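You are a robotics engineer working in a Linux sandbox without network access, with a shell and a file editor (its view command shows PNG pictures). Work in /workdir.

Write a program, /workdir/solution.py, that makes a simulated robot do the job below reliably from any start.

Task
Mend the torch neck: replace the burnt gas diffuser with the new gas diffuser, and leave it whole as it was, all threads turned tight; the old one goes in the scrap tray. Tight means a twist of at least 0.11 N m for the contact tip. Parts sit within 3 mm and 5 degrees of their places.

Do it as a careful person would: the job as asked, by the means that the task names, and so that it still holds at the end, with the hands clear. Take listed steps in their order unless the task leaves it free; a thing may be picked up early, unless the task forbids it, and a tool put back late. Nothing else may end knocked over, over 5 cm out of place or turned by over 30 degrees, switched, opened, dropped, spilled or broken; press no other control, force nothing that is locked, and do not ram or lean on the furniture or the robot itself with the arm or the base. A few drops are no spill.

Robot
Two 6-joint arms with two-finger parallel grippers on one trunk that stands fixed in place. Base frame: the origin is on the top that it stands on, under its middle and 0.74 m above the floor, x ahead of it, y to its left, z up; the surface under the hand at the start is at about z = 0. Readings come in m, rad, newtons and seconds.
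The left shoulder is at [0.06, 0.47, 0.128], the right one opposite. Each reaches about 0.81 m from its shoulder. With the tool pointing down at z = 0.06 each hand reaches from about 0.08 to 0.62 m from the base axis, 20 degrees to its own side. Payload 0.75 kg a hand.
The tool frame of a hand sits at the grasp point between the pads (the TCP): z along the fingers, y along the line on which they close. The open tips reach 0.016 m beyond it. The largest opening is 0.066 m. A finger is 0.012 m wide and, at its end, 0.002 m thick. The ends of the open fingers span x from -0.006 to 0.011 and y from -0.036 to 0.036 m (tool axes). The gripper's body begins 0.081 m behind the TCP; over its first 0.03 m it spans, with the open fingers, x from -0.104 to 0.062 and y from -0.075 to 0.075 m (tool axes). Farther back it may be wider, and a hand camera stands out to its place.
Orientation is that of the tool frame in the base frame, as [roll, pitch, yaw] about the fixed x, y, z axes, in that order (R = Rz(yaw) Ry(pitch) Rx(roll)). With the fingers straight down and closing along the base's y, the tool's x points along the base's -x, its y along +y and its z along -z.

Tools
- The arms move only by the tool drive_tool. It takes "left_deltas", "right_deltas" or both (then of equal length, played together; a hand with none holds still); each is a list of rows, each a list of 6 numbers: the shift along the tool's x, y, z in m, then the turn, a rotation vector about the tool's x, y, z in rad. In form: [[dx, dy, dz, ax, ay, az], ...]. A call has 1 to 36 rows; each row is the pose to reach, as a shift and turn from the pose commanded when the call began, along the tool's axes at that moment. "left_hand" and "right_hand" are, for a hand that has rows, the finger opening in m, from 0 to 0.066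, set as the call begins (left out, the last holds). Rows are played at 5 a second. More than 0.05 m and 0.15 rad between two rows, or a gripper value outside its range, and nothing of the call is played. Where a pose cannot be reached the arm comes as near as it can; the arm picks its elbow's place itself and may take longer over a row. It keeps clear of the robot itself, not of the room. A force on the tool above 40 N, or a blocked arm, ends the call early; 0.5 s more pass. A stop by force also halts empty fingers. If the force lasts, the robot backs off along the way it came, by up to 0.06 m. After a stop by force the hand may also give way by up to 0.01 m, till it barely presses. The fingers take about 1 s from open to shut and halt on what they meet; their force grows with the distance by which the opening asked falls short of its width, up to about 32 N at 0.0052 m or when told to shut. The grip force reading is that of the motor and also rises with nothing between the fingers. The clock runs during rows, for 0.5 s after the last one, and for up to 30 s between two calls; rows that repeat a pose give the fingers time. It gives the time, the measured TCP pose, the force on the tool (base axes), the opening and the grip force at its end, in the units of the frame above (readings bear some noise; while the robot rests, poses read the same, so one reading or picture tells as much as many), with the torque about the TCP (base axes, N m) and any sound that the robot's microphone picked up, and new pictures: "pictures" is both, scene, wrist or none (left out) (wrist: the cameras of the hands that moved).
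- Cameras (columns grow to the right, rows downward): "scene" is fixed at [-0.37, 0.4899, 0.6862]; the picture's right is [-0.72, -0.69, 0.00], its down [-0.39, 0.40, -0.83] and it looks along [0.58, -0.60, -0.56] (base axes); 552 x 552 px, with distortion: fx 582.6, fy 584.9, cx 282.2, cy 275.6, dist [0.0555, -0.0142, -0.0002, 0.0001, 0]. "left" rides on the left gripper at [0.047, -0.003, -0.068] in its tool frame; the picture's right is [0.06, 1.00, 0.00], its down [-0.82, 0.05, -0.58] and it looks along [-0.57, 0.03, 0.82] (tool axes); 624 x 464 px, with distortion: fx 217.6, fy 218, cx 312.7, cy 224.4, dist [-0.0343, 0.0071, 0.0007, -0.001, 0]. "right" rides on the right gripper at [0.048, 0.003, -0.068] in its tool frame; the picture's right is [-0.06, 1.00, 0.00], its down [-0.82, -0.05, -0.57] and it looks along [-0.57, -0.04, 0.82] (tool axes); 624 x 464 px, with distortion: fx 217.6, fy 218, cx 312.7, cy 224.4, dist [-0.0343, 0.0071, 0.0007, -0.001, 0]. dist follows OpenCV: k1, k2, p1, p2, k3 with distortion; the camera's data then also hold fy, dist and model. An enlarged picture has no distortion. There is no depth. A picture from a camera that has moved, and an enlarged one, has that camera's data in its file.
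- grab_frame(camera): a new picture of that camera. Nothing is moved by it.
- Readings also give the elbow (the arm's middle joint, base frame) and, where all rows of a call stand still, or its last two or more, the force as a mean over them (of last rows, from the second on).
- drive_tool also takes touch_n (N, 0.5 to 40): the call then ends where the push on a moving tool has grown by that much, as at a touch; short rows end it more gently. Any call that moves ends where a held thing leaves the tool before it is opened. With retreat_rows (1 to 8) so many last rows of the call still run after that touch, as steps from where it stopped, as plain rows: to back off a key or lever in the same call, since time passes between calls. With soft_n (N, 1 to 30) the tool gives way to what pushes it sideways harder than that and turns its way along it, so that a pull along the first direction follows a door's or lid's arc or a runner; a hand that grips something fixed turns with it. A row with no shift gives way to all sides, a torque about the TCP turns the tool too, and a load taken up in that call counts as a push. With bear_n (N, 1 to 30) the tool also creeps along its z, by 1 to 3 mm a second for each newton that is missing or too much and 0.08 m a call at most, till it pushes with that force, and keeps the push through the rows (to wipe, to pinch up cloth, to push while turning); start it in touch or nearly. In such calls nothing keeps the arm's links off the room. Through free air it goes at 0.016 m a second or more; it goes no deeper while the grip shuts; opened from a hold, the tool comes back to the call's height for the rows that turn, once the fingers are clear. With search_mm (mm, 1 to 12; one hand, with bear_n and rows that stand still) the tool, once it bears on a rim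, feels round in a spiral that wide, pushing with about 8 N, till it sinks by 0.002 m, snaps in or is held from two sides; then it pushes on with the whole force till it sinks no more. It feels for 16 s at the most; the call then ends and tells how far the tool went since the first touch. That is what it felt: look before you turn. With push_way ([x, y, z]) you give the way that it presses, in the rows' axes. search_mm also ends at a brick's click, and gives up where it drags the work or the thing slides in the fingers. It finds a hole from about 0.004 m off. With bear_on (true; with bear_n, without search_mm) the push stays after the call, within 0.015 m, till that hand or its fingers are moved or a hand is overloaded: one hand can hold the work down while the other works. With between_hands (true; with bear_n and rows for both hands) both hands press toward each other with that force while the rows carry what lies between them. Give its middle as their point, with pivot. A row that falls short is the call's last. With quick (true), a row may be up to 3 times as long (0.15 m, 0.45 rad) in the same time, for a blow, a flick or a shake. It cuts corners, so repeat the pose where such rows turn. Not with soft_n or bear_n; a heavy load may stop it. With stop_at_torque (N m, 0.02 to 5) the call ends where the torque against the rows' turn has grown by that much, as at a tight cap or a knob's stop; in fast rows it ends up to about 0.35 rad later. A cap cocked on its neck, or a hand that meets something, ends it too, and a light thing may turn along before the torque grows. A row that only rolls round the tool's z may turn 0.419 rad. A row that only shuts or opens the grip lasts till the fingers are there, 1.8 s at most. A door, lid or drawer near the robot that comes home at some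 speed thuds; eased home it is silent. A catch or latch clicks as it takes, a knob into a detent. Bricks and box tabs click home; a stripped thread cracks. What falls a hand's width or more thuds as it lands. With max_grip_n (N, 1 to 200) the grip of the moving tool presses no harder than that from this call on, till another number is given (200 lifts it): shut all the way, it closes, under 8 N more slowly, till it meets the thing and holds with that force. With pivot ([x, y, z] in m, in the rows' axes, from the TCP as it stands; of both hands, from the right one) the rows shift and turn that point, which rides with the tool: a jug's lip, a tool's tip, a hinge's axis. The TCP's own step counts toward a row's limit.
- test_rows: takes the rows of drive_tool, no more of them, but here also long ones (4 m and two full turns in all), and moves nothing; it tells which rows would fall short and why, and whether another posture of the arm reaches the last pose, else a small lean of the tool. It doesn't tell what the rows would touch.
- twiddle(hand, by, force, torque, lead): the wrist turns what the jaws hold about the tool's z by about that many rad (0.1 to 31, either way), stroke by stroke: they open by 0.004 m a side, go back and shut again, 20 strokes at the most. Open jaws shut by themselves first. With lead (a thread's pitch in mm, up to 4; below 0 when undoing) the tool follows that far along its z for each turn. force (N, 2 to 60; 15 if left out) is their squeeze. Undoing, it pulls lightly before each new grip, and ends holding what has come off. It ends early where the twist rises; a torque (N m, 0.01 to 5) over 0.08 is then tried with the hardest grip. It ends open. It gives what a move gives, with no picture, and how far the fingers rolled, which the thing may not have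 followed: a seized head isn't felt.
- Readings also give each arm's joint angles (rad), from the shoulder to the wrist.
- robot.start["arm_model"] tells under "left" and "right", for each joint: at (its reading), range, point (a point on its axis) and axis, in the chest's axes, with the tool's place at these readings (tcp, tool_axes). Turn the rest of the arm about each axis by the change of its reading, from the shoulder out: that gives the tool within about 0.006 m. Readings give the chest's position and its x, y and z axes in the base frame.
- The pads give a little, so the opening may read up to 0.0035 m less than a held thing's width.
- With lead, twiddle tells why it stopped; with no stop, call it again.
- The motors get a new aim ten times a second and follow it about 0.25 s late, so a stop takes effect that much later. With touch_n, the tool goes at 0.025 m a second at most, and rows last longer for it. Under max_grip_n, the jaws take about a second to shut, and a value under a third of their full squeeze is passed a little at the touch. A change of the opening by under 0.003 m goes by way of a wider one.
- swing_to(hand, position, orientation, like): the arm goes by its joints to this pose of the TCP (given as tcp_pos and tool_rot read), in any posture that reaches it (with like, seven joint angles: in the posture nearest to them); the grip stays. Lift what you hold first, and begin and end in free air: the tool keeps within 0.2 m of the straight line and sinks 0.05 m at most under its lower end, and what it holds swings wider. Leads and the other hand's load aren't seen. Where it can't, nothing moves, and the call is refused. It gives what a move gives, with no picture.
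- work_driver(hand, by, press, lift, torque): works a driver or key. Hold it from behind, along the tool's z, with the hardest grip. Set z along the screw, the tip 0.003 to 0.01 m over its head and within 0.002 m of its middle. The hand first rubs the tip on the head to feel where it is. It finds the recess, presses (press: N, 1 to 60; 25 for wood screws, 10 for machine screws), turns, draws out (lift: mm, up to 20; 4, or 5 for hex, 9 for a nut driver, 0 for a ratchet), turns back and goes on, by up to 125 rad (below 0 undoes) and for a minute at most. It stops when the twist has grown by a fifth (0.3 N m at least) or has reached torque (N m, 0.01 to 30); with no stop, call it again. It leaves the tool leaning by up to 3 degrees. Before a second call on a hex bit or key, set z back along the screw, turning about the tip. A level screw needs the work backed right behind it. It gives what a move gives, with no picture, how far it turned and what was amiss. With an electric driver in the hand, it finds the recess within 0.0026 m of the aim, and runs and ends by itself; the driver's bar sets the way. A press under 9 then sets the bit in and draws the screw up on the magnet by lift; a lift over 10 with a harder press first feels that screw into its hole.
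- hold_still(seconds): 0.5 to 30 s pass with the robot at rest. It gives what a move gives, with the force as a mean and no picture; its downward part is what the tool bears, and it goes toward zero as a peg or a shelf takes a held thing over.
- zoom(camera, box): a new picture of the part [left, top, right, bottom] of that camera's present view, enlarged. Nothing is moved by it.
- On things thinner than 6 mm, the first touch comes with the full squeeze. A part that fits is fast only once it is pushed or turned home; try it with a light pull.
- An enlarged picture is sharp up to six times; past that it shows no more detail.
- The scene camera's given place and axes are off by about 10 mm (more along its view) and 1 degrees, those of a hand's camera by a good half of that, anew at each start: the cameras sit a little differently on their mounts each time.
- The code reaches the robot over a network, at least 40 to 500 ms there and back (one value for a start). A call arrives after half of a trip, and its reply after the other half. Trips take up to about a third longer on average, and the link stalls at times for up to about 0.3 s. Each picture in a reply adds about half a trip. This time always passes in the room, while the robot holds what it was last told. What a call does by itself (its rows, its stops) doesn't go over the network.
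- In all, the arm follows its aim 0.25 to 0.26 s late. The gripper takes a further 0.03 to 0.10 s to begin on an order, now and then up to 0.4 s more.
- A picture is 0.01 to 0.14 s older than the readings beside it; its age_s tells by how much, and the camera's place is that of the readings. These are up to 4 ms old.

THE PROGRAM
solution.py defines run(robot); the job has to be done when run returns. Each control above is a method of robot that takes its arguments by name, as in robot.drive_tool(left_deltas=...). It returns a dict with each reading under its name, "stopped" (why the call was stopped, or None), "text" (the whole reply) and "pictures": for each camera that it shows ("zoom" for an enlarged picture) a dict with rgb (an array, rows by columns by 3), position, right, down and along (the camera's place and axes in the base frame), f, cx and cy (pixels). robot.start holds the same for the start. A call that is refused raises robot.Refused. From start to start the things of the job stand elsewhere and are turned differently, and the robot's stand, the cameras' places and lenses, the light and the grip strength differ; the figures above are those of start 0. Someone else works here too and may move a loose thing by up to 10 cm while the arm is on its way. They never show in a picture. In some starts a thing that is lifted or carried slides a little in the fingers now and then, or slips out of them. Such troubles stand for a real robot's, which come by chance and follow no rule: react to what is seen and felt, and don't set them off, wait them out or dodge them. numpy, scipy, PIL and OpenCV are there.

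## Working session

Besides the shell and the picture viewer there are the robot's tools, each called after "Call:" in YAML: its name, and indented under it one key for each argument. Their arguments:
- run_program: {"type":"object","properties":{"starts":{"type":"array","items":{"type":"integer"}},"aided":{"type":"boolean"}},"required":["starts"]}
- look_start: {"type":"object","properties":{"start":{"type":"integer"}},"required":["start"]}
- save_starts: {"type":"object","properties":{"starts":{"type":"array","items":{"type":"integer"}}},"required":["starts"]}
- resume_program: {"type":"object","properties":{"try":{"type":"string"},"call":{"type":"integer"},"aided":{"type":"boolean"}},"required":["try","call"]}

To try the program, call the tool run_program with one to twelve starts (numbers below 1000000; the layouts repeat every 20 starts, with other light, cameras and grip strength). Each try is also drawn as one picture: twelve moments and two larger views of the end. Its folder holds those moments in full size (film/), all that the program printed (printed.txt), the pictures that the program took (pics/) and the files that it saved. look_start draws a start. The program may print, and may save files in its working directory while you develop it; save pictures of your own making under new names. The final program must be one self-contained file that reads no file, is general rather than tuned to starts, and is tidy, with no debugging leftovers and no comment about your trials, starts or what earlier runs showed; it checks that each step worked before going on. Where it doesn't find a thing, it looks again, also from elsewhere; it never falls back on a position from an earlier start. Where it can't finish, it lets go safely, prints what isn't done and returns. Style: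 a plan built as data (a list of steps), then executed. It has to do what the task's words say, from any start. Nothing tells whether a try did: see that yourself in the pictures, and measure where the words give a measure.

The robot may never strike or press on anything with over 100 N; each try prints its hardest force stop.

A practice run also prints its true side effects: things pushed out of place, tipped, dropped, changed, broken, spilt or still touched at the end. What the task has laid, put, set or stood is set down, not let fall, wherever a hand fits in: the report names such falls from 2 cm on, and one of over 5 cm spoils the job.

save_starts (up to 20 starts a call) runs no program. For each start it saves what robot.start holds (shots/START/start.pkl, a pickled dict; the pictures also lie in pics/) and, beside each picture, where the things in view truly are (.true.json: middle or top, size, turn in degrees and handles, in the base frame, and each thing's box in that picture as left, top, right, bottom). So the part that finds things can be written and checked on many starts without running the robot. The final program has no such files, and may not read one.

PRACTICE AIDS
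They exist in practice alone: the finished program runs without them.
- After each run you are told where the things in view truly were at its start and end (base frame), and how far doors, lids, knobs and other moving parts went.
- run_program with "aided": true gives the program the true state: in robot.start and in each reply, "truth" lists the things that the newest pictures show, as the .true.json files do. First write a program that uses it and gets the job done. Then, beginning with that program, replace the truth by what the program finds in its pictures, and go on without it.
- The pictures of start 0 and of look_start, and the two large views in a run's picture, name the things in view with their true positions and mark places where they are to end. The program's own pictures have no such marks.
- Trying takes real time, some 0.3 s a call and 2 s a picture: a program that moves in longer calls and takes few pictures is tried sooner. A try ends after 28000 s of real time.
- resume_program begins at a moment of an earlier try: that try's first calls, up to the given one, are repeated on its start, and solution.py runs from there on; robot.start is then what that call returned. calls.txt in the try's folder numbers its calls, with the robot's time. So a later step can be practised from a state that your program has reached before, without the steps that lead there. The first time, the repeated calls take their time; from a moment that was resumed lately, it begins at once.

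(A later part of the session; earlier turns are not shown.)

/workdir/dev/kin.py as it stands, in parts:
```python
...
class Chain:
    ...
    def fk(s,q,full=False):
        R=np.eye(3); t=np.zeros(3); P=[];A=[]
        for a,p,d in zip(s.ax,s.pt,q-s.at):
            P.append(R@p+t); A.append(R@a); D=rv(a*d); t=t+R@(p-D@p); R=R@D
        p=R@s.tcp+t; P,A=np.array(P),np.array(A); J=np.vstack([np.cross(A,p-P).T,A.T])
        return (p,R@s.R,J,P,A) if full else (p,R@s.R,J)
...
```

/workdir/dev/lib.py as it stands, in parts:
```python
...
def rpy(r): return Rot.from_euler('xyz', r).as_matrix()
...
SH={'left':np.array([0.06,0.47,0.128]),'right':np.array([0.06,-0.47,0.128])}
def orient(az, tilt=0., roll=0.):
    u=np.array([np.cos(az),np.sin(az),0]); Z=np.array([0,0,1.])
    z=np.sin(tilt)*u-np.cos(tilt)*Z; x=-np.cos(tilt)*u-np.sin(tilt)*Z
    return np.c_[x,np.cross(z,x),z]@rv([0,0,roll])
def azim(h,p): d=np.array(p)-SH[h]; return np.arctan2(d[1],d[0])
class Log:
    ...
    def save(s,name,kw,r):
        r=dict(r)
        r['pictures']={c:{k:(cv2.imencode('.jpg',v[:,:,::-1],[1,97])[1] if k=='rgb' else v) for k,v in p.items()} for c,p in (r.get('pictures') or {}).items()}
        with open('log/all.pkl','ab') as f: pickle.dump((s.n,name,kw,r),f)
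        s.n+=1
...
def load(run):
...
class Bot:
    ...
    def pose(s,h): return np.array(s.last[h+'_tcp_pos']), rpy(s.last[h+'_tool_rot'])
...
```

```bash
cd /workdir; cat dev/vis0.py; cat dev/ctl0.py; cat dev/v.py dev/mont.py
```

```text
from lib import *
from scipy.ndimage import map_coordinates, gaussian_filter1d
Z=np.array([0,0,1.])
BLUE=(-.3,-.7,1.); RED=(1.,-.7,-.3); BRIGHT=(.4,.4,.2); DARK=(-.4,-.4,-.2); ANY=(0,0,0); BOLT=(.8,.4,-.4)
def pack(P,T,N,w):
    n=len(P); return np.c_[P,np.broadcast_to(T,(n,3)),np.broadcast_to(N,(n,3)),np.broadcast_to(w,(n,3))]
def ring(r,z,w,n=48,c=(0,0)):
    a=np.arange(n)*2*np.pi/n; N=np.c_[np.cos(a),np.sin(a),0*a]
    return pack(N*r+[c[0],c[1],z],np.cross(Z,N),N,w)
def line(a,b,N,w,n):
    a,b=np.array(a,float),np.array(b,float); t=(np.arange(n)[:,None]+.5)/n
    return pack(a+(b-a)*t,(b-a)/np.linalg.norm(b-a),N,w)
def sides(r0,z0,r1,z1,eye,w,n=12):
    k=(r1-r0)/(z1-z0); d=np.hypot(eye[0],eye[1]); c=(r0+k*(eye[2]-z0))/max(d,1e-6)
    out=[]
    for s in (1,-1):
        a=np.arctan2(eye[1],eye[0])+s*np.arccos(np.clip(c,-1,1)); N=np.array([np.cos(a),np.sin(a),0])
        out.append(line(N*r0+Z*z0,N*r1+Z*z1,N,w,n))
    return np.vstack(out)
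def lathe(zs,rs,bore=0.):
    def f(X):
        r=np.hypot(X[...,0],X[...,1]); return (r<np.interp(X[...,2],zs,rs,-1,-1)-2e-4)&(r>bore+2e-4 if bore else True)
    return f
def box(c,R,half):
    return lambda X:(np.abs((X-c)@R)<np.array(half)-2e-4).all(-1)
def capsule(a,b,r):
    a,b=np.array(a),np.array(b)
    def f(X):
        t=np.clip((X-a)@(b-a)/((b-a)@(b-a)),0,1); return np.linalg.norm(X-a-t[...,None]*(b-a),axis=-1)<r
    return f
STEPS=np.cumsum(np.minimum(0.0006*1.15**np.arange(110),0.004))
def visible(P,eye,solids):
    d=eye-P; L=np.linalg.norm(d,axis=1,keepdims=True); X=P[:,None]+(d/L)[:,None]*np.minimum(STEPS,L)[...,None]
    ok=np.ones(len(P),bool)
    for s in solids: ok&=~s(X).any(1)
    return ok
G=dict(px=0.04,py=0.06,pz=0.008,pc=0.05,bx=0.03,by=0.048,br=0.0055,bz=0.009,sr=0.0135,st=0.011,si=0.009,sz=0.188,tr=0.0037,tz=0.208)
def stand(eye,G=G):
    E=[]
    for ax,s in ((0,1),(0,-1),(1,1),(1,-1)):
        h=np.array([G['px'],G['py'],0]); N=np.eye(3)[ax]*s; c=np.array([0,G['pc'],0])+N*h; t=np.eye(3)[1-ax]*h
        z=0 if (eye-c)@N>0 else G['pz']-0.0003
        E.append(line(c-t*.95+Z*z,c+t*.95+Z*z,N,BLUE,20))
    for sx in (1,-1):
        for sy in (1,-1): E.append(ring(G['br'],G['bz'],BOLT,16,(sx*G['bx'],G['pc']+sy*G['by'])))
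    R=rv([np.pi/4,0,0])
    S=[box([0,0.050,0.047],R,[0.025,0.022,0.018]),capsule([0,0,0.1],[0,0.068,0.028],0.013),capsule([0,0,0.1],[0,0,0.12],0.012),lathe([0.115,0.132],[0.0135,0.0135])]
    return np.vstack(E),S
def shroud(eye,G=G):
    E=[ring(G['st'],0.21,RED),ring(G['si'],0.21,DARK),ring(G['tr'],G['tz'],BRIGHT,24),sides(G['sr'],0.15,G['sr'],G['sz'],eye,RED),sides(G['sr'],G['sz'],G['st'],0.21,eye,RED)]
    return np.vstack(E),[lathe([0.132,G['sz'],0.21],[G['sr'],G['sr'],G['st']],G['si']),lathe([0.132,G['sz'],0.2],[G['sr'],G['sr'],0.012])]
def both(eye,G=G):
    a,b=stand(eye,G),shroud(eye,G); return np.vstack([a[0],b[0]]),a[1]+b[1]
def pix(p,Xc):
    x,y=Xc[:,0]/Xc[:,2],Xc[:,1]/Xc[:,2]
    if 'dist' in p:
        k1,k2,p1,p2,k3=p['dist']; r2=x*x+y*y; k=1+k1*r2+k2*r2**2
        x,y=x*k+2*p1*x*y+p2*(r2+2*x*x), y*k+p1*(r2+2*y*y)+2*p2*x*y
    return np.c_[p['cx']+p['f']*x,p['cy']+p.get('fy',p['f'])*y]
def camR(p):
    U,_,V=np.linalg.svd(np.c_[p['right'],p['down'],p['along']]); return U@V
def match(p,E,R,c,reach,blur=1.0):
    """R,c: camera axes and place in the model's frame"""
    f=lambda X:pix(p,(X-c)@R)
    uv=f(E[:,:3]); t=f(E[:,:3]+1e-4*E[:,3:6])-uv; n=np.c_[t[:,1],-t[:,0]]; n/=np.linalg.norm(n,axis=1,keepdims=True)+1e-12
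    n*=np.sign(((f(E[:,:3]+1e-4*E[:,6:9])-uv)*n).sum(1))[:,None]
    s=np.arange(-reach-3,reach+3.01,0.5); t=np.c_[n[:,1],-n[:,0]]
    Q=uv[:,None,None]+n[:,None,None]*s[None,:,None,None]+t[:,None,None]*np.array([-1.5,0,1.5])[None,None,:,None]
    H,W=p['rgb'].shape[:2]; ok=((Q>=0)&(Q<=[W-1,H-1])).all((1,2,3))
    I=cv2.remap(p['rgb'].astype('f4'),Q.reshape(len(E),-1,2).astype('f4'),None,cv2.INTER_LINEAR).reshape(len(E),len(s),3,3).mean(2)
    g=-gaussian_filter1d(I,2*blur,axis=1,order=1)*2; m=gaussian_filter1d(I,3*blur,axis=1)+10
    w=E[:,9:12]; sc=np.where(np.abs(w).sum(1)[:,None]>0,np.einsum('nsk,nk->ns',g/m,w),np.linalg.norm(g/m,axis=2)*0.6)
    sc=(sc*np.exp(-0.5*(s/reach)**2))[:,6:-6]; i=sc.argmax(1); k=np.arange(len(E)); ok&=(sc[k,i]>0.02)&(i>0)&(i<sc.shape[1]-1); i=i+6
    j=i[:,None]+np.arange(-4,5); e=np.maximum(np.einsum('nsk,nk->ns',g[k[:,None],j],g[k,i]),0)**2
    d=(e*s[j]).sum(1)/(e.sum(1)+1e-9)
    return uv+n*d[:,None],n,ok
def fit(pics,model,R,c,reaches=(20,10,5,3),prior=(0.05,0.02),ret=False):
    R0,c0=R,c
    for reach in reaches:
        E,S=model(c); vis=visible(E[:,:3],c,S); idx=np.flatnonzero(vis); E=E[vis]
        M=[match(p,E,R,c,max(2,reach*min(1,p['f']/800)),1 if reach<8 else 1.5) for p in pics]
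        def res(x):
            R1=rv(x[:3])@R; c1=c+x[3:]
            return np.concatenate([((pix(p,(E[ok,:3]-c1)@R1)-m[ok])*n[ok]).sum(1) for p,(m,n,ok) in zip(pics,M)]),np.r_[lg(R1@R0.T)/prior[0],(c1-c0)/prior[1]]
        x=np.zeros(6)
        for it in range(8):
            r,q=res(x); D=[res(x+1e-5*e) for e in np.eye(6)]
            J=np.array([(d[0]-r)/1e-5 for d in D]).T; Jq=np.array([(d[1]-q)/1e-5 for d in D]).T
            sg=max(0.4,reach*0.5*0.7**it); w=1/(1+(r/sg)**2)**2/max(sg,1)**2
            x-=np.linalg.solve(J.T@(J*w[:,None])+Jq.T@Jq,J.T@(w*r)+Jq.T@q)
        R=rv(x[:3])@R; c=c+x[3:]
    return (R,c,r,idx,M) if ret else (R,c,r)
def coarse(p,model,R,c,deg=7):
    E,S=model(c); E=E[visible(E[:,:3],c,S)]
    f=lambda X:pix(p,(X-c)@R)
    uv=f(E[:,:3]); t=f(E[:,:3]+1e-4*E[:,3:6])-uv; n=np.c_[t[:,1],-t[:,0]]; n/=np.linalg.norm(n,axis=1,keepdims=True)+1e-12
    n*=np.sign(((f(E[:,:3]+1e-4*E[:,6:9])-uv)*n).sum(1))[:,None]
    L=cv2.GaussianBlur(np.log(p['rgb'].astype('f4')+10),(0,0),2); gy,gx=np.gradient(L,axis=(0,1))
    k=int(p['f']*np.radians(deg)); pad=lambda a:np.pad(a,((2*k,2*k),(2*k,2*k),(0,0))); gx,gy=pad(gx),pad(gy); A=np.zeros((2*k+1,2*k+1))
    H,W=L.shape[:2]
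    for (u,v),(a,b),w in zip(np.round(uv).astype(int),n,E[:,9:12]):
        if -k<=u<W+k and -k<=v<H+k:
            s=np.s_[v+k:v+3*k+1,u+k:u+3*k+1]; A+=np.clip(-(gx[s]*a+gy[s]*b)@w,-0.05,0.08)
    v,u=np.unravel_index(A.argmax(),A.shape); m=uv.mean(0)
    ray=lambda q:np.r_[(q-[p['cx'],p['cy']])/p['f'],1]/np.linalg.norm(np.r_[(q-[p['cx'],p['cy']])/p['f'],1])
    return R@rv(np.cross(ray(m+[u-k,v-k]),ray(m)))
def draw(p,model,R,c,k=1):
    im=cv2.resize((255*(p['rgb'][:,:,::-1]/255.)**0.6).astype('uint8'),None,fx=k,fy=k,interpolation=cv2.INTER_CUBIC); E,S=model(c); E=E[visible(E[:,:3],c,S)]
    for u,v in (pix(p,(E[:,:3]-c)@R)+.5)*k-.5: cv2.circle(im,(int(u*16),int(v*16)),14,(0,255,255),-1,cv2.LINE_AA,4)
    return im
G.update(px=0.04,py=0.0597,pc=0.055,bx=0.03,by=0.0478,br=0.0064,sr=0.0134,st=0.01045,si=0.00837,sz=0.1876,tr=0.00352,tz=0.208)
GF=dict(xa=0.005,xb=-0.005,zb=0.016,th=0.0014,bx=-0.001,by=0.001,ox=0.007,oy=0.012,gap=-0.0001)
def fingers(w,eye,G=GF):
    E=[]
    for s in (1,-1):
        y=(w+G['gap'])/2; A=np.array([G['xa'],s*y,0.016]); B=np.array([G['xb'],s*y,G['zb']]); O=A+[0,s*G['th'],0]
        E+=[line(A,B,[0,-s,0],DARK,12),line(A,O,[1,0,1],DARK,3),line(B,B+[G['bx'],s*G['by'],-0.02],[0,-s,0],DARK,16),line(O,O+[G['ox'],s*G['oy'],-0.02],[0,s,0],DARK,16)]
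    return np.vstack(E),[]
BRASS=(.7,.3,-1.)
G.update(cr=0.0135,c0=0.116,c1=0.132,kr=0.0104,k1=0.150,dr=0.01,d1=0.174,h1=0.194,hr=0.007,nr=0.006,ur=0.0058,u1=0.174,hole=0.0035)
def neck(eye,G=G):
    E=[sides(G['cr'],G['c0'],G['cr'],G['c1'],eye,DARK,8),sides(G['kr'],G['c1']+.001,G['kr'],G['k1']-.001,eye,BRASS,8)]
    return np.vstack(E),[lathe([0.132,0.150],[G['kr']]*2)]
def burnt(eye,G=G):
    return np.vstack([sides(G['dr'],G['k1']+.001,G['dr'],G['d1']-.001,eye,RED,10)]),[lathe([0.15,0.174],[G['dr']]*2)]
def tip(eye,G=G):
    return np.vstack([ring(G['tr'],G['tz'],ANY,24),sides(G['nr'],G['h1'],G['tr'],G['tz'],eye,RED,12)]),[lathe([0.174,G['h1'],G['h1']+1e-5,G['tz']],[0.008,0.008,G['nr'],G['tr']])]
def join(*ms):
    def f(eye,G=G):
        r=[m(eye,G) for m in ms]; return np.vstack([x[0] for x in r]),sum([x[1] for x in r],[])
    return f
def burnt_top(eye,G=G): return np.vstack([ring(G['dr']-.0002,G['d1'],ANY,32)]),[]
def stud(eye,G=G):
    return np.vstack([sides(G['ur'],G['k1']+.002,G['ur'],G['u1']-.002,eye,BRASS,12)]),[lathe([0.15,G['u1']],[G['ur']]*2)]
from vis0 import *
from kin import Chain
RM={'right':np.array([[-0.06,0.9982,0],[-0.8165,-0.049,-0.5752],[-0.5743,-0.0345,0.8179]]).T,'left':np.array([[0.06,0.9982,0],[-0.8165,0.049,-0.5752],[-0.5743,0.0345,0.8179]]).T}
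for k in RM: U,_,V=np.linalg.svd(RM[k]); RM[k]=U@V
CM={'right':np.array([0.0474,0.0026,-0.0692]),'left':np.array([0.0467,-0.0026,-0.0675])}
class X(Bot):
    def __init__(s,robot,T):
        Bot.__init__(s,robot); s.T=np.array(T); s.D={h:(np.eye(3),np.zeros(3)) for h in SH}; s.cm={'right':np.array([0.0426,0.0016,-0.0643]),'left':CM['left']}
    def true(s,h):
        p,R=s.pose(h); D,t=s.D[h]; return D@p+t,D@R
    def fix(s,h,model,at=0.17,half=90,co=True,quiet=False):
        p=s.frame(h); Rr=camR(p)@RM[h].T; pr=p['position']-Rr@CM[h]; D,t=s.D[h]
        R,c=D@Rr@RM[h],D@(pr+Rr@s.cm[h])+t-s.T
        if co: R=coarse(p,model,R,c,4); R,c,_=fit([p],model,R,c,(16,12,8))
        z=s.zoom(h,pix(p,(np.array([[0,0.0,at]])-c)@R)[0],half)
        Rr=camR(z)@RM[h].T; pr=z['position']-Rr@CM[h]
        R,c,res=fit([p,z],model,R,c,(12,8,5,3))
        Rt=R@RM[h].T; pt=c+s.T-Rt@s.cm[h]; D=Rt@Rr.T; s.D[h]=(D,pt-D@pr)
        print('fix',h,'off',(pt-pr)*1e3,np.degrees(lg(D)),'res',np.median(abs(res)).round(2),'tcp-T',(pt-s.T)*1e3,'z',Rt[:,2])
        cv2.imwrite(f'fix{s.r.n:03d}.png',draw(z,model,R,c))
    def to(s,h,p,R,tol=0.0006,it=10,wz=0.4,**kw):
        D,t=s.D[h]; p=D.T@(p-t); R=D.T@R
        for i in range(it):
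            p0,R0=s.pose(h); e=p-p0; a=lg(R@R0.T)
            if i and np.linalg.norm(e*[1,1,wz])<tol and np.linalg.norm(a)<0.008: break
            r=s.rel(h,e,a,step=0.012,**kw)
            if r['stopped']: print('stopped',r['stopped']); break
        print('  to',h,i,e*1e3,np.degrees(a))
import sys; sys.path.insert(0,'/workdir/dev')
from mont import mont
import glob, cv2, numpy as np
run=glob.glob(f'/workdir/runs/{int(sys.argv[1]):03d}_*')[0]
fs=sorted(glob.glob(run+'/pics/*.png'))
if len(sys.argv)<3: print(' '.join(f.split('/')[-1][:-4] for f in fs)); sys.exit()
cols,size=int(sys.argv[2]),int(sys.argv[3]); ims=[]
for n in sys.argv[4:]:
    f=[f for f in fs if int(f.split('/')[-1].split('_')[0])==int(n)][0]
    im=(255*(cv2.imread(f)/255.)**0.65).astype('uint8'); cv2.putText(im,f.split('/')[-1][:-4],(4,18),0,0.6,(0,255,255),1); ims.append(im)
mont(ims,'/workdir/dev/a.png',cols,size)
import sys, cv2, numpy as np, glob
def mont(files,out,cols=3,size=552,label=True):
    ims=[]
    for f in files:
        im=cv2.imread(f) if isinstance(f,str) else f
        s=size/max(im.shape[:2])
        im=cv2.resize(im,None,fx=s,fy=s,interpolation=cv2.INTER_AREA if s<1 else cv2.INTER_CUBIC)
        if label and isinstance(f,str): cv2.putText(im,f.split('/')[-1][:-4],(4,16),0,0.5,(0,255,255),1)
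        ims.append(im)
    H=max(i.shape[0] for i in ims);W=max(i.shape[1] for i in ims)
    ims=[cv2.copyMakeBorder(i,0,H-i.shape[0],0,W-i.shape[1],0) for i in ims]
    while len(ims)%cols: ims.append(np.zeros_like(ims[0]))
    cv2.imwrite(out,np.vstack([np.hstack(ims[i:i+cols]) for i in range(0,len(ims),cols)]))
if __name__=='__main__':
    mont(sys.argv[4:],sys.argv[1],int(sys.argv[2]),int(sys.argv[3]))
```

View /workdir/start0/pics/000_scene.png

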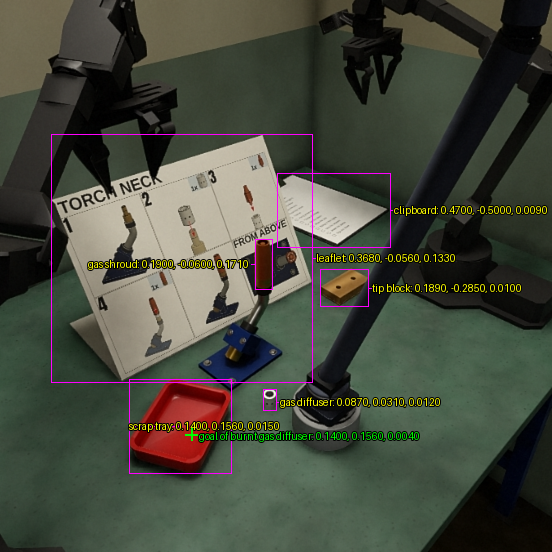

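```bash
cd /workdir; cat dev/tab.py; python dev/tab.py; cat shots/0/pics/*scene*.true.json | head -c 3000; cat solution.py
```

```text
import pickle, json, numpy as np, cv2
ims=[]
for i in range(20):
    s=pickle.load(open(f'shots/{i}/start.pkl','rb'))
    T={}
    for c in ['scene','left','right']:
        for t in json.load(open(f'shots/{i}/pics/000_{c}.true.json'))['things']:
            if 'centre' in t: T[t['name']]=t
    p=s['pictures']['scene']
    print(i,'cam',p['position'],p['f'],p['rgb'].shape,'L',s['left_tcp_pos'],'R',s['right_tcp_pos'],s['chest position'], s['arm_model']['left']['point'][1])
    print('    ',' | '.join(f"{k} {t['centre']} {t['yaw']:.0f}" for k,t in T.items() if k not in('contact tip',)))
    if i in (0,1,2,3): print('   ',{k:t['size'] for k,t in T.items()})
    ims.append(p['rgb'])
for k in range(0,20,6):
    l=ims[k:k+6]
    while len(l)<6: l.append(np.zeros_like(l[0]))
    cv2.imwrite(f'dev/m{k}.png',np.vstack([np.hstack(l[:3]),np.hstack(l[3:])])[:,:,::-1])
0 cam [-0.37    0.4899  0.6862] 582.6 (552, 552, 3) L [0.2656, 0.1171, 0.358] R [0.3007, -0.4697, 0.3257] [0.0001, 0.0001, 0.128] [0.06, 0.47, 0.0]
     gas diffuser [0.087, 0.031, 0.012] 157 | gas shroud [0.19, -0.06, 0.171] -90 | leaflet [0.368, -0.056, 0.133] -95 | scrap tray [0.14, 0.156, 0.015] -63 | clipboard [0.47, -0.5, 0.009] -86 | tip block [0.189, -0.285, 0.01] -92
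    {'gas diffuser': [0.02, 0.02, 0.024], 'contact tip': [0.016, 0.014, 0.042], 'gas shroud': [0.027, 0.027, 0.078], 'leaflet': [0.42, 0.193, 0.265], 'scrap tray': [0.13, 0.1, 0.03], 'clipboard': [0.228, 0.32, 0.018], 'tip block': [0.09, 0.05, 0.02]}
1 cam [-0.2211  0.6271  0.7951] 492.6 (552, 552, 3) L [0.3005, 0.4706, 0.3259] R [0.3004, -0.47, 0.3258] [-0.0001, 0.0, 0.128] [0.06, 0.47, 0.0]
     gas diffuser [0.17, -0.079, 0.012] -43 | gas shroud [0.24, -0.06, 0.171] -90 | clipboard [0.52, -0.5, 0.009] -86 | tip block [0.124, -0.232, 0.01] -55
    {'gas diffuser': [0.02, 0.02, 0.024], 'gas shroud': [0.027, 0.027, 0.078], 'clipboard': [0.228, 0.32, 0.018], 'tip block': [0.09, 0.05, 0.02]}
2 cam [-0.1854 -0.5166  0.9606] 675.4 (552, 552, 3) L [0.2504, 0.1475, 0.3596] R [0.3006, -0.47, 0.3261] [-0.0001, -0.0001, 0.1281] [0.06, 0.47, 0.0]
     gas diffuser [0.118, -0.215, 0.012] 131 | gas shroud [0.29, -0.01, 0.171] -90 | scrap tray [0.254, 0.243, 0.015] -106 | tip block [0.357, -0.241, 0.01] -83 | clipboard [0.57, -0.45, 0.009] -86
    {'gas diffuser': [0.02, 0.02, 0.024], 'contact tip': [0.016, 0.014, 0.042], 'gas shroud': [0.027, 0.027, 0.078], 'scrap tray': [0.13, 0.1, 0.03], 'tip block': [0.09, 0.05, 0.02], 'clipboard': [0.228, 0.32, 0.018]}
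3 cam [-0.4512  0.7166  0.975 ] 745.0 (552, 552, 3) L [0.266, 0.1168, 0.3586] R [0.2509, -0.1465, 0.3594] [-0.0002, -0.0001, 0.128] [0.06, 0.47, 0.0]
     gas diffuser [0.195, -0.118, 0.012] -118 | gas shroud [0.24, -0.06, 0.171] -90 | leaflet [0.427, -0.129, 0.133] -89 | scrap tray [0.234, 0.196, 0.015] -97 | tip block [0.061, -0.279, 0.01] -114
    {'gas diffuser': [0.02, 0.02, 0.024], 'contact tip': [0.016, 0.014, 0.042], 'gas shroud': [0.027, 0.027, 0.078], 'leaflet': [0.42, 0.193, 0.265], 'scrap tray': [0.13, 0.1, 0.03], 'tip block': [0.09, 0.05, 0.02]}
4 cam [-0.1797  0.5147  0.8055] 537.4 (552, 552, 3) L [0.2857, 0.2102, 0.3597] R [0.3006, -0.4704, 0.3265] [0.0, -0.0, 0.1281] [0.06, 0.47, 0.0]
     gas diffuser [0.167, -0.071, 0.012] 136 | gas shroud [0.19, 0.04, 0.171] -90 | clipboard [0.47, -0.4, 0.009] -86 | scrap tray [0.074, 0.166, 0.015] -130 | leaflet [0.482, -0.041, 0.133] -93
5 cam [-0.7509 -0.5019  1.063 ] 730.1 (552, 552, 3) L [0.3006, 0.4698, 0.3571] R [0.2794, -0.3113, 0.3603] [-0.0, -0.0001, 0.128] [0.06, 0.47, 0.0]
     gas diffuser [0.019, -0.242, 0.012] -170 | gas shroud [0.09, -0.06, 0.171] -90 | tip block [0.064, -0.341, 0.01] -96 | clipboard [0.37, -0.5, 0.009] -86
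6 cam [-0.2453  0.5405  0.7852] 553.4 (552, 552, 3) L [0.2912, 0.2022, 0.3588] R [0.3006, -0.4702, 0.3266] [0.0001, 0.0002, 0.1281] [0.06, 0.47, 0.0]
     gas diffuser [0.185, -0.097, 0.012] -70 | gas shroud [0.19, -0.01, 0.171] -90 | leaflet [0.417, -0.001, 0.133] -103 | clipboard [0.47, -0.45, 0.009] -86 | tip block [0.136, -0.289, 0.01] -75 | scrap tray [0.089, 0.209, 0.015] -59
7 cam [-0.4697  0.7485  1.0174] 745.0 (552, 552, 3) L [0.2921, 0.3002, 0.3596] R [0.3004, -0.4701, 0.3261] [0.0001, -0.0001, 0.128] [0.06, 0.47, 0.0]
     gas diffuser [0.301, 0.107, 0.012] -116 | gas shroud [0.24, 0.04, 0.171] -90 | scrap tray [0.148, 0.288, 0.015] -101 | leaflet [0.469, 0.087, 0.133] -78 | clipboard [0.52, -0.4, 0.009] -86
8 cam [-0.4388  0.5027  0.6857] 607.7 (552, 552, 3) L [0.3105, 0.2816, 0.3595] R [0.3005, -0.4701, 0.3261] [-0.0, -0.0001, 0.128] [0.06, 0.47, 0.0]
     gas diffuser [0.12, -0.065, 0.012] -33 | gas shroud [0.14, -0.01, 0.171] -90 | leaflet [0.379, 0.101, 0.133] -90 | clipboard [0.42, -0.45, 0.009] -86 | scrap tray [0.08, 0.194, 0.015] -86
9 cam [-0.2884  0.5791  0.8353] 564.6 (552, 552, 3) L [0.3012, 0.4701, 0.3546] R [0.2537, -0.1408, 0.3589] [-0.0001, -0.0001, 0.128] [0.06, 0.47, 0.0]
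     gas diffuser [0.199, -0.113, 0.012] 75 | gas shroud [0.34, -0.06, 0.171] -90 | tip block [0.177, -0.24, 0.01] -97 | leaflet [0.552, 0.006, 0.133] -73 | scrap tray [0.294, 0.186, 0.015] -73
10 cam [-0.4357  0.6087  0.7618] 528.3 (552, 552, 3) L [0.3006, 0.47, 0.356] R [0.2616, -0.1254, 0.3583] [0.0, 0.0, 0.1282] [0.06, 0.47, 0.0]
     gas diffuser [0.151, -0.056, 0.012] 128 | gas shroud [0.24, -0.06, 0.171] -90 | leaflet [0.519, -0.108, 0.133] -86 | tip block [0.071, -0.303, 0.01] -116
11 cam [-0.0454 -0.5505  1.2206] 745.0 (552, 552, 3) L [0.3003, 0.4701, 0.3568] R [0.2603, -0.1283, 0.3588] [-0.0001, 0.0002, 0.128] [0.06, 0.47, 0.0]
     gas diffuser [0.234, -0.116, 0.012] 88 | gas shroud [0.24, -0.06, 0.171] -90 | leaflet [0.455, 0.042, 0.133] -73 | tip block [0.181, -0.297, 0.01] -72
12 cam [-0.1385  0.3238  0.977 ] 552.8 (552, 552, 3) L [0.293, 0.1998, 0.3595] R [0.3004, -0.4702, 0.3262] [-0.0001, 0.0001, 0.1281] [0.06, 0.47, 0.0]
     gas diffuser [0.308, 0.083, 0.012] -104 | gas shroud [0.24, -0.06, 0.171] -90 | scrap tray [0.112, 0.162, 0.015] -112 | clipboard [0.52, -0.5, 0.009] -86 | leaflet [0.562, 0.042, 0.133] -86
13 cam [-0.3301  0.5713  0.7236] 564.5 (552, 552, 3) L [0.2866, 0.2086, 0.3592] R [0.3007, -0.4698, 0.3259] [0.0001, -0.0001, 0.1281] [0.06, 0.47, 0.0]
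     gas diffuser [0.125, -0.163, 0.012] 126 | gas shroud [0.09, -0.01, 0.171] -90 | clipboard [0.37, -0.45, 0.009] -86 | leaflet [0.365, 0.009, 0.133] -83 | scrap tray [0.085, 0.235, 0.015] -77
14 cam [-0.3456  0.4583  0.8169] 661.4 (552, 552, 3) L [0.272, 0.2277, 0.3592] R [0.3006, -0.4699, 0.3261] [-0.0001, -0.0, 0.1281] [0.06, 0.47, 0.0]
     gas diffuser [0.154, -0.02, 0.012] -147 | gas shroud [0.24, 0.04, 0.171] -90 | scrap tray [0.187, 0.29, 0.015] -52 | leaflet [0.51, 0.142, 0.133] -79 | clipboard [0.52, -0.4, 0.009] -86
15 cam [-0.2066 -0.4688  0.9717] 745.0 (552, 552, 3) L [0.3008, 0.4702, 0.3259] R [0.3009, -0.4698, 0.3262] [-0.0, -0.0001, 0.1279] [0.06, 0.47, 0.0]
     gas diffuser [0.187, -0.093, 0.012] -108 | gas shroud [0.24, -0.06, 0.171] -90 | clipboard [0.52, -0.5, 0.009] -86 | tip block [0.09, -0.238, 0.01] -114 | scrap tray [0.231, 0.16, 0.015] -120
16 cam [-0.5118 -0.2728  0.7633] 633.9 (552, 552, 3) L [0.3007, 0.4704, 0.3565] R [0.2556, -0.138, 0.3586] [-0.0002, 0.0001, 0.128] [0.06, 0.47, 0.0]
     gas diffuser [0.036, -0.102, 0.012] 131 | gas shroud [0.14, -0.06, 0.171] -90 | leaflet [0.423, -0.022, 0.133] -97 | tip block [0.069, -0.33, 0.01] -87
17 cam [-0.0757  0.6002  0.8388] 609.6 (552, 552, 3) L [0.2756, 0.2235, 0.3593] R [0.3006, -0.4699, 0.3262] [-0.0, -0.0001, 0.1279] [0.06, 0.47, 0.0]
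     gas diffuser [0.163, -0.088, 0.012] -88 | gas shroud [0.24, 0.04, 0.171] -90 | leaflet [0.48, 0.093, 0.133] -106 | scrap tray [0.107, 0.151, 0.015] -123 | clipboard [0.52, -0.4, 0.009] -86 | tip block [0.244, -0.206, 0.01] -98
18 cam [-0.4341 -0.1785  0.8625] 547.9 (552, 552, 3) L [0.3003, 0.4704, 0.3559] R [0.2926, -0.2003, 0.3595] [-0.0, -0.0001, 0.128] [0.06, 0.47, 0.0]
     gas diffuser [0.089, -0.117, 0.012] -34 | gas shroud [0.14, -0.06, 0.171] -90 | leaflet [0.408, -0.048, 0.133] -106 | tip block [0.081, -0.227, 0.01] -110
19 cam [-0.1893  0.5203  0.9025] 707.3 (552, 552, 3) L [0.3004, 0.4703, 0.326] R [0.3003, -0.4703, 0.3261] [-0.0, -0.0001, 0.128] [0.06, 0.47, 0.0]
     gas diffuser [0.208, -0.043, 0.012] -83 | gas shroud [0.34, -0.06, 0.171] -90 | tip block [0.319, -0.275, 0.01] -81
{"time_s": 0.0, "things": [{"name": "gas diffuser", "centre": [0.087, 0.031, 0.012], "size": [0.02, 0.02, 0.024], "yaw": 157.0, "tilt": 0, "foot_top_z": [0.0, 0.024], "box": [263, 389, 276, 410]}, {"name": "contact tip", "centre": [0.19, -0.06, 0.187], "size": [0.016, 0.014, 0.042], "yaw": -90.0, "tilt": 0, "foot_top_z": [0.166, 0.208]}, {"name": "gas shroud", "centre": [0.19, -0.06, 0.171], "size": [0.027, 0.027, 0.078], "yaw": -90.0, "tilt": 0, "foot_top_z": [0.132, 0.21], "box": [255, 239, 272, 289]}, {"name": "scrap tray", "top": [0.14, 0.156, 0.004], "size": [0.124, 0.094], "yaw": -63.0}, {"name": "leaflet", "centre": [0.368, -0.056, 0.133], "size": [0.42, 0.193, 0.265], "yaw": -95.0, "tilt": 0, "foot_top_z": [0.0, 0.265], "box": [51, 134, 312, 382]}, {"name": "scrap tray", "centre": [0.14, 0.156, 0.015], "size": [0.13, 0.1, 0.03], "yaw": -63.0, "tilt": 0, "foot_top_z": [0.0, 0.03], "box": [129, 379, 231, 473]}, {"name": "clipboard", "centre": [0.47, -0.5, 0.009], "size":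 [0.228, 0.32, 0.018], "yaw": -86.0, "tilt": 0, "foot_top_z": [0.0, 0.018], "box": [277, 173, 390, 247]}, {"name": "tip block", "centre": [0.189, -0.285, 0.01], "size": [0.09, 0.05, 0.02], "yaw": -92.0, "tilt": 0, "foot_top_z": [0.0, 0.02], "box": [320, 269, 368, 306]}]}import sys; sys.path.insert(0,'/workdir/dev')
from ctl0 import *
def run(robot):
    T=np.array([0.24,-0.06,0.0]); b=X(robot,T); h='right'
    az=azim(h,T); u=np.array([np.cos(az),np.sin(az),0])
    b.rel(h,Z*0.014); b.show(h)
    b.zoom(h,(312,190),70); b.frame(h)
    g='left'; al=azim(g,T); ul=np.array([np.cos(al),np.sin(al),0])
    m=join(stand,neck,burnt)
    b.fix(g,m,half=52,at=0.19); b.fix(g,m,half=52,at=0.16)
    b.rel(h,Z*0.02); b.rel(h,-u*0.17)
    for w in (0.04,0.015):
        b.grip(g,w); b.show(g); b.zoom(g,(312,205),60)
    b.grip(g,0.045)
    b.to(g,T-ul*0.03+Z*0.21,orient(al,0.55),it=3); b.fix(g,m,half=80)
    b.to(g,T+Z*0.195,orient(al,0.55),it=3); b.fix(g,m,half=80,co=False)
```

```bash
cd /workdir/dev; cat > t.py <<'E'
from kin import *
s=pickle.load(open('../shots/0/start.pkl','rb'))
print([k for k in s.keys()])
print(s['arm_model']['left']); print({k:v for k,v in s['arm_model'].items() if k not in('left','right')})
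print({k:v for k,v in s['pictures']['left'].items() if k!='rgb'})
for i in (0,3,7):
  s=pickle.load(open(f'../shots/{i}/start.pkl','rb'))
  for h in SH:
    c=Chain(s,h); p,R,J,P,A=c.fk(np.zeros(6),True); print(h,p,R.round(3).tolist(),'\n',P.tolist() if 0 else P.round(4).tolist(),'\n',A.round(3).tolist())
E
python t.py
```

```text
['stopped', 'text', 't', 'left_tcp_pos', 'left_tool_rot', 'left_wrist_force', 'left_moment', 'left_width', 'left_finger_force', 'left_joint angles', 'left_elbow', 'right_tcp_pos', 'right_tool_rot', 'right_wrist_force', 'right_moment', 'right_width', 'right_finger_force', 'right_joint angles', 'right_elbow', 'chest position', 'chest axes', 'pictures', 'arm_model']
{'at': [1.04283, 0.3728, 0.0, 0.58713, 0.0007, 2.19161, 1.04144], 'range': [[-3.05433, 3.05433], [-1.81514, 1.22173], [0.0, 0.0], [0.03491, 3.10669], [-3.05433, 3.05433], [-1.8326, 2.19911], [-3.05433, 3.05433]], 'point': [[0.06, 0.47, -0.048], [0.06, 0.47, 0.0], [0.06, 0.47, 0.0], [0.143, 0.3277, 0.2577], [0.2255, 0.1862, 0.3725], [0.2668, 0.1154, 0.4298], [0.2662, 0.1163, 0.3251]], 'axis': [[0.0, 0.0, -1.0], [0.8639, 0.5037, 0.0], [0.0, 0.0, 0.0], [0.8639, 0.5037, 0.0], [-0.4126, 0.7076, -0.5736], [0.8641, 0.5034, -0.0006], [0.0055, -0.0083, 1.0]], 'slides': [False, False, False, False, False, False, False], 'tcp': [0.2657, 0.1171, 0.2301], 'tool_axes': [[-1.0, 0.0011, 0.0048], [0.0011, 1.0, 0.0083], [-0.0047, 0.0083, -1.0]]}
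{}
{'position': array([0.2198, 0.114 , 0.4259]), 'right': array([-0.0591,  0.9982,  0.0088]), 'down': array([0.8192, 0.0435, 0.5719]), 'along': array([ 0.5705,  0.0409, -0.8203]), 'f': 217.6, 'cx': 312.7, 'cy': 224.4, 'fy': 218.0, 'dist': array([-0.0343,  0.0071,  0.0007, -0.001 ,  0.    ]), 'model': 'radial', 'age_s': 0.045}
left [0.1196 0.4701 0.9277] [[1.0, 0.001, -0.001], [-0.001, 1.0, 0.0], [0.001, -0.0, 1.0]] 
 [[0.06, 0.47, 0.08], [0.06, 0.47, 0.128], [0.1196, 0.47, 0.428], [0.1195, 0.47, 0.628], [0.1195, 0.47, 0.728], [0.1196, 0.47, 0.8327]] 
 [[0.0, 0.0, -1.0], [0.0, 1.0, 0.0], [0.0, 1.0, 0.0], [0.0, -0.0, -1.0], [0.0, 1.0, -0.0], [0.0, -0.0, -1.0]]
right [ 0.1195 -0.47    0.9278] [[1.0, -0.001, -0.001], [0.001, 1.0, 0.0], [0.001, -0.0, 1.0]] 
 [[0.06, -0.47, 0.08], [0.06, -0.47, 0.128], [0.1196, -0.47, 0.428], [0.1197, -0.47, 0.6279], [0.1196, -0.47, 0.728], [0.1196, -0.47, 0.8328]] 
 [[0.0, 0.0, 1.0], [0.0, 1.0, 0.0], [0.0, 1.0, 0.0], [0.0, 0.0, 1.0], [-0.0, 1.0, -0.0], [0.0, 0.0, 1.0]]
left [0.1195 0.47   0.9277] [[1.0, 0.001, -0.001], [-0.001, 1.0, 0.0], [0.001, -0.0, 1.0]] 
 [[0.06, 0.47, 0.08], [0.06, 0.47, 0.128], [0.1195, 0.47, 0.4281], [0.1196, 0.47, 0.6281], [0.1196, 0.4701, 0.728], [0.1196, 0.4701, 0.8327]] 
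 [[0.0, 0.0, -1.0], [-0.0, 1.0, 0.0], [-0.0, 1.0, 0.0], [-0.0, -0.0, -1.0], [-0.0, 1.0, 0.0], [-0.0, -0.0, -1.0]]
right [ 0.1194 -0.4699  0.9279] [[1.0, -0.001, -0.001], [0.001, 1.0, 0.0], [0.001, -0.0, 1.0]] 
 [[0.06, -0.47, 0.08], [0.06, -0.47, 0.128], [0.1195, -0.47, 0.428], [0.1195, -0.47, 0.6281], [0.1195, -0.47, 0.7281], [0.1195, -0.47, 0.8329]] 
 [[0.0, 0.0, 1.0], [-0.0, 1.0, 0.0], [-0.0, 1.0, 0.0], [-0.0, 0.0, 1.0], [0.0, 1.0, 0.0], [-0.0, 0.0, 1.0]]
left [0.1193 0.47   0.9278] [[1.0, 0.001, -0.001], [-0.001, 1.0, -0.0], [0.001, 0.0, 1.0]] 
 [[0.06, 0.47, 0.08], [0.06, 0.47, 0.128], [0.1195, 0.47, 0.428], [0.1195, 0.4699, 0.628], [0.1195, 0.4699, 0.728], [0.1195, 0.4699, 0.8328]] 
 [[0.0, 0.0, -1.0], [-0.0, 1.0, 0.0], [-0.0, 1.0, -0.0], [-0.0, 0.0, -1.0], [-0.0, 1.0, 0.0], [-0.0, 0.0, -1.0]]
right [ 0.1194 -0.47    0.9277] [[1.0, -0.001, -0.001], [0.001, 1.0, 0.0], [0.001, -0.0, 1.0]] 
 [[0.06, -0.47, 0.08], [0.06, -0.47, 0.128], [0.1196, -0.47, 0.428], [0.1196, -0.47, 0.6279], [0.1196, -0.47, 0.728], [0.1195, -0.47, 0.8327]] 
 [[0.0, 0.0, 1.0], [0.0, 1.0, 0.0], [0.0, 1.0, 0.0], [-0.0, -0.0, 1.0], [-0.0, 1.0, 0.0], [-0.0, 0.0, 1.0]]
```

View /workdir/dev/m6.png

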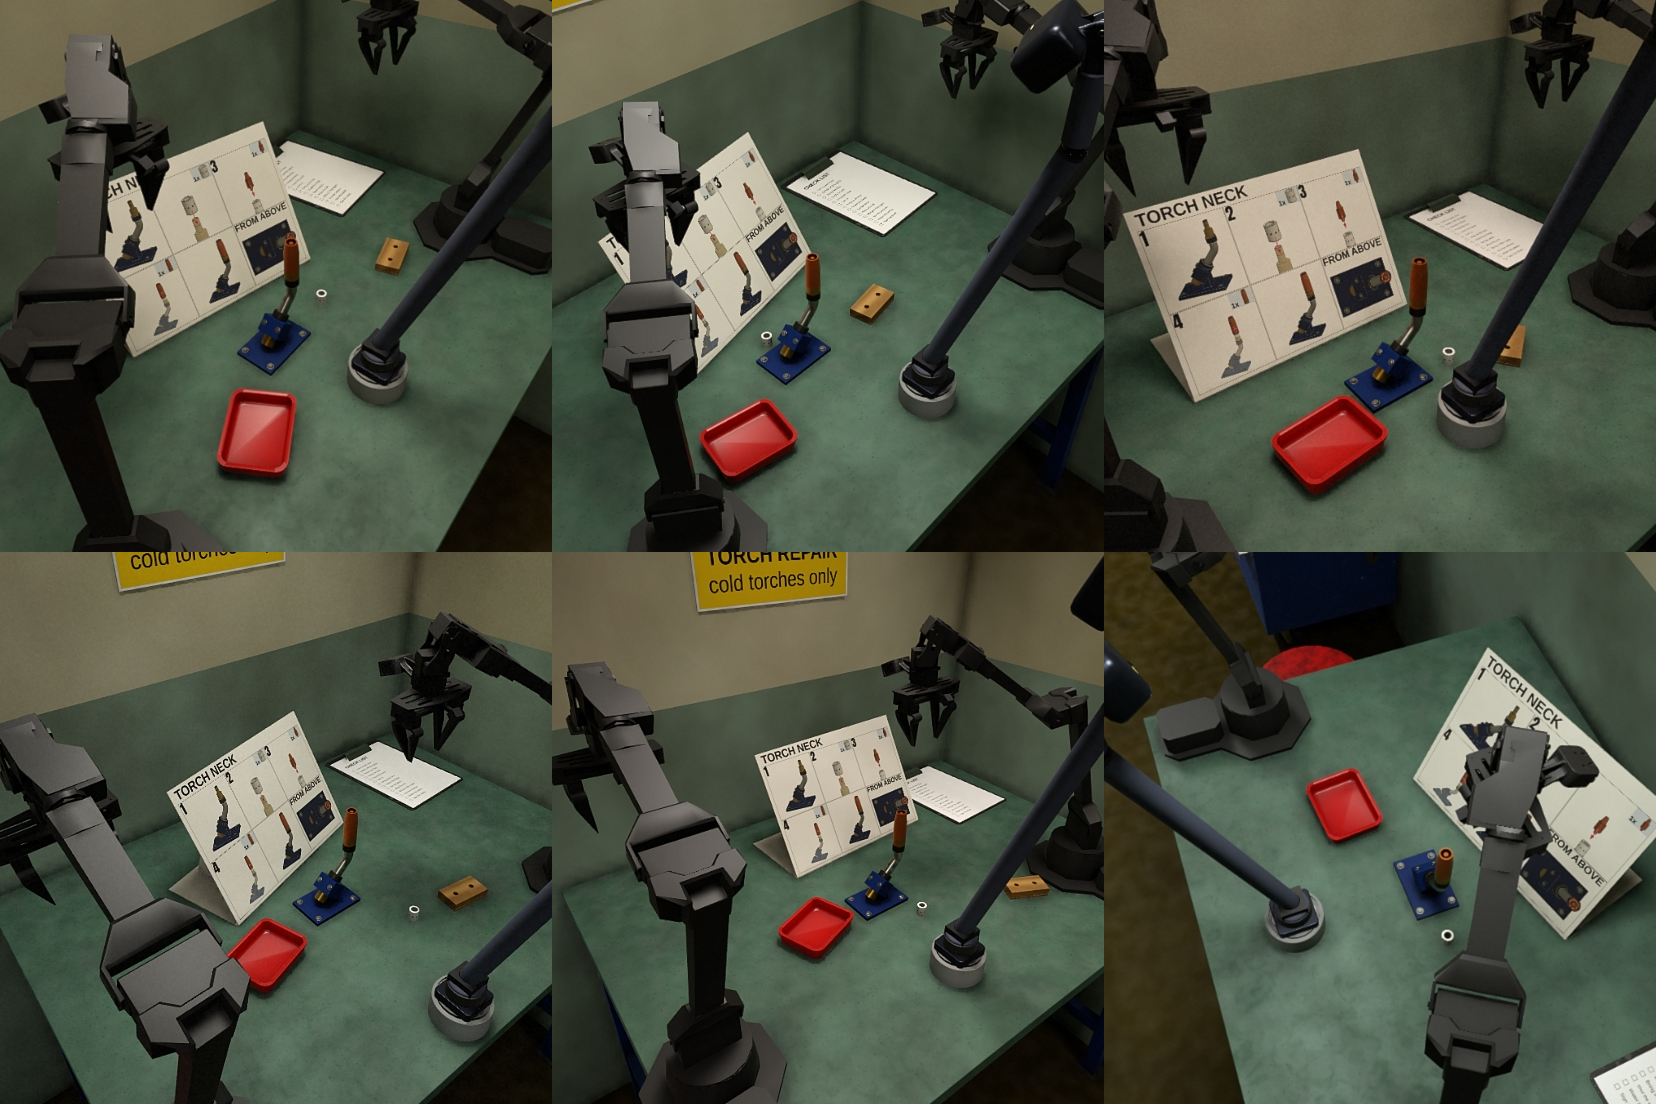

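```bash
mkdir -p /workdir/src; cd /workdir/src; cat > a_math.py <<'E'
import cv2
import numpy as np
from scipy.ndimage import gaussian_filter1d
from scipy.spatial.transform import Rotation

X, Y, Z = np.eye(3)
norm = np.linalg.norm


class Trouble(Exception):
    """A step could not be done."""


# ---------------------------------------------------------------- frames

def turn(vector):
    return Rotation.from_rotvec(vector).as_matrix()


def turn_vector(rot):
    return Rotation.from_matrix(rot).as_rotvec()


def frame(rot=np.eye(3), at=(0, 0, 0)):
    rot, at = np.asarray(rot, float), np.asarray(at, float)
    out = np.zeros(np.broadcast_shapes(rot.shape[:-2], at.shape[:-1]) + (4, 4))
    out[..., :3, :3], out[..., :3, 3], out[..., 3, 3] = rot, at, 1
    return out


def shift(vector):
    return frame(at=vector)


def spin(axis, angle):
    return frame(turn(np.multiply.outer(angle, axis)))


def inverse(pose):
    back = np.swapaxes(pose[..., :3, :3], -1, -2)
    return frame(back, -(back @ pose[..., :3, 3:])[..., 0])


def apply(pose, points):
    return np.asarray(points, float) @ pose[:3, :3].T + pose[:3, 3]


def as_row(pose):
    return np.r_[pose[:3, 3], turn_vector(pose[:3, :3])]


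def from_row(row):
    return frame(turn(row[3:]), row[:3])


def unit(vector):
    return vector / (norm(vector, axis=-1, keepdims=True) + 1e-12)


def angle_between(a, b):
    return np.arctan2(norm(np.cross(a, b)), np.dot(a, b))


def align(a, b):
    """The shortest turn that takes direction a to direction b."""
    axis = np.cross(a, b) if norm(np.cross(a, b)) > 1e-9 else np.cross(a, a[[1, 2, 0]] + X)
    return turn(unit(axis) * angle_between(a, b))


def wrap(angle, period=2 * np.pi):
    return (angle + period / 2) % period - period / 2
E
cat > t_kin.py <<'E'
class Chain:
    """Kinematics of one arm; every joint angle counts about +z or +y of the upright arm."""
    UPPER, FORE, HAND = np.array([0.0595, 0, 0.3]), 0.3, 0.2
    LOW = np.array([-2.9, -1.75, 0.1, -2.9, 0.3, -2.9])
    HIGH = np.array([2.9, 1.17, 3.0, 2.9, 2.1, 2.9])
    def __init__(self, shoulder):
        self.shoulder = np.array(shoulder)
    def links(self, q):
        upper = shift(self.shoulder) @ spin(Z, q[..., 0]) @ spin(Y, q[..., 1])
        fore = upper @ shift(self.UPPER) @ spin(Y, q[..., 2])
        wrist = fore @ shift(Z * self.FORE) @ spin(Z, q[..., 3]) @ spin(Y, q[..., 4])
        return upper, fore, wrist @ spin(Z, q[..., 5]) @ shift(Z * self.HAND)
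    def tool(self, q):
        return self.links(q)[2]
    def solve(self, pose):
        wrist = pose[..., :3, 3] - self.HAND * pose[..., :3, 2] - self.shoulder
        out, far, upper = norm(wrist[..., :2], axis=-1), norm(wrist, axis=-1), norm(self.UPPER)
        bend = np.arccos(np.clip((far ** 2 - upper ** 2 - self.FORE ** 2) / (2 * upper * self.FORE), -1, 1))
        lean = np.arctan2(out, wrist[..., 2]) - np.arctan2(self.FORE * np.sin(bend), upper + self.FORE * np.cos(bend))
        crook = np.arctan2(self.UPPER[0], self.UPPER[2])
        waist = np.arctan2(wrist[..., 1], wrist[..., 0])
        rest = (inverse(spin(Z, waist) @ spin(Y, lean + bend)) @ pose)[..., :3, :3]
        return np.stack([waist, lean - crook, bend + crook, np.arctan2(rest[..., 1, 2], rest[..., 0, 2]),
                         np.arccos(np.clip(rest[..., 2, 2], -1, 1)), np.arctan2(rest[..., 2, 1], -rest[..., 2, 0])], -1)
E
cd /workdir; cat > solution.py <<'E'
import sys; sys.path.insert(0,'/workdir/dev')
from lib import Log, orient, azim, rpy, SH
exec(open('/workdir/src/a_math.py').read()); exec(open('/workdir/src/t_kin.py').read())
import pickle
def run(robot):
    r=Log(robot); T=np.array([0.24,-0.06,0.27]); C={h:Chain(SH[h]) for h in SH}; cmd={}; q0={}
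    P={'right':frame(orient(azim('right',T),0),T-[0.02,0.04,0]),'left':frame(orient(azim('left',[0.2,0.1,0]),0.6),[0.16,0.1,0.15])}
    for h in SH:
        a=r.swing_to(hand=h,position=list(P[h][:3,3]),orientation=list(Rotation.from_matrix(P[h][:3,:3]).as_euler('xyz')))
        cmd[h]=P[h]; q0[h]=C[h].solve(P[h]); print(h,q0[h],a[h+'_joint angles'],C[h].solve(frame(rpy(a[h+'_tool_rot']),a[h+'_tcp_pos'])))
    step=np.array([0.7,3,2,2,1,2])*1e-3; out=[]
    seq=list(range(1,16))+list(range(14,-26,-1))+list(range(-24,16))
    for k in seq:
        kw={}
        for h in SH:
            N=C[h].tool(q0[h]+step*k); kw[h+'_deltas']=[list(as_row(inverse(cmd[h])@N))]*2; cmd[h]=N
        a=r.drive_tool(**kw)
        if a['stopped']: print(k,a['stopped'])
        out.append([k]+[x for h in SH for x in C[h].solve(frame(rpy(a[h+'_tool_rot']),a[h+'_tcp_pos']))-q0[h]])
    np.save('hy.npy',out)
E
```

```text
(no output)
```

Call:
run_program:
  starts: [1]
  aided: true

```text
start 1: the program ran to its end; ended at 108 s after 97 calls; force stops 0; side effects: none; picture: runs/014_start1/film.png
truly, at the start (base frame, m): gas diffuser middle [0.17, -0.079, 0.012], turned -43.0 degrees; gas shroud middle [0.24, -0.06, 0.171], turned -90.0 degrees; scrap tray top [0.164, 0.15, 0.004], turned -83.0 degrees; clipboard middle [0.52, -0.5, 0.009], turned -86.0 degrees; tip block middle [0.124, -0.232, 0.01], turned -55.0 degrees
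truly, at the end (base frame, m): gas diffuser middle [0.17, -0.079, 0.012], turned -43.0 degrees; contact tip middle [0.24, -0.06, 0.187], turned -90.0 degrees; gas shroud middle [0.24, -0.06, 0.171], turned -90.0 degrees; scrap tray top [0.164, 0.15, 0.004], turned -83.0 degrees; scrap tray middle [0.164, 0.15, 0.015], turned -83.0 degrees; tip block middle [0.124, -0.232, 0.01], turned -55.0 degrees; leaflet middle [0.535, -0.04, 0.133], turned -82.0 degrees
left [-1.3475 -0.2101  2.1879  0.1442  0.5731 -0.2359] [1.346, -0.209, 0.0, 2.187, -0.147, 0.576, 0.239] [-1.3458 -0.2106  2.1872  0.1455  0.5754 -0.2392]
right [1.1626 0.1665 1.2165 0.     1.7586 0.0055] [1.159, 0.169, 0.0, 1.232, 0.002, 1.761, 0.003] [1.1588 0.1692 1.2302 0.0017 1.7632 0.0035]
```

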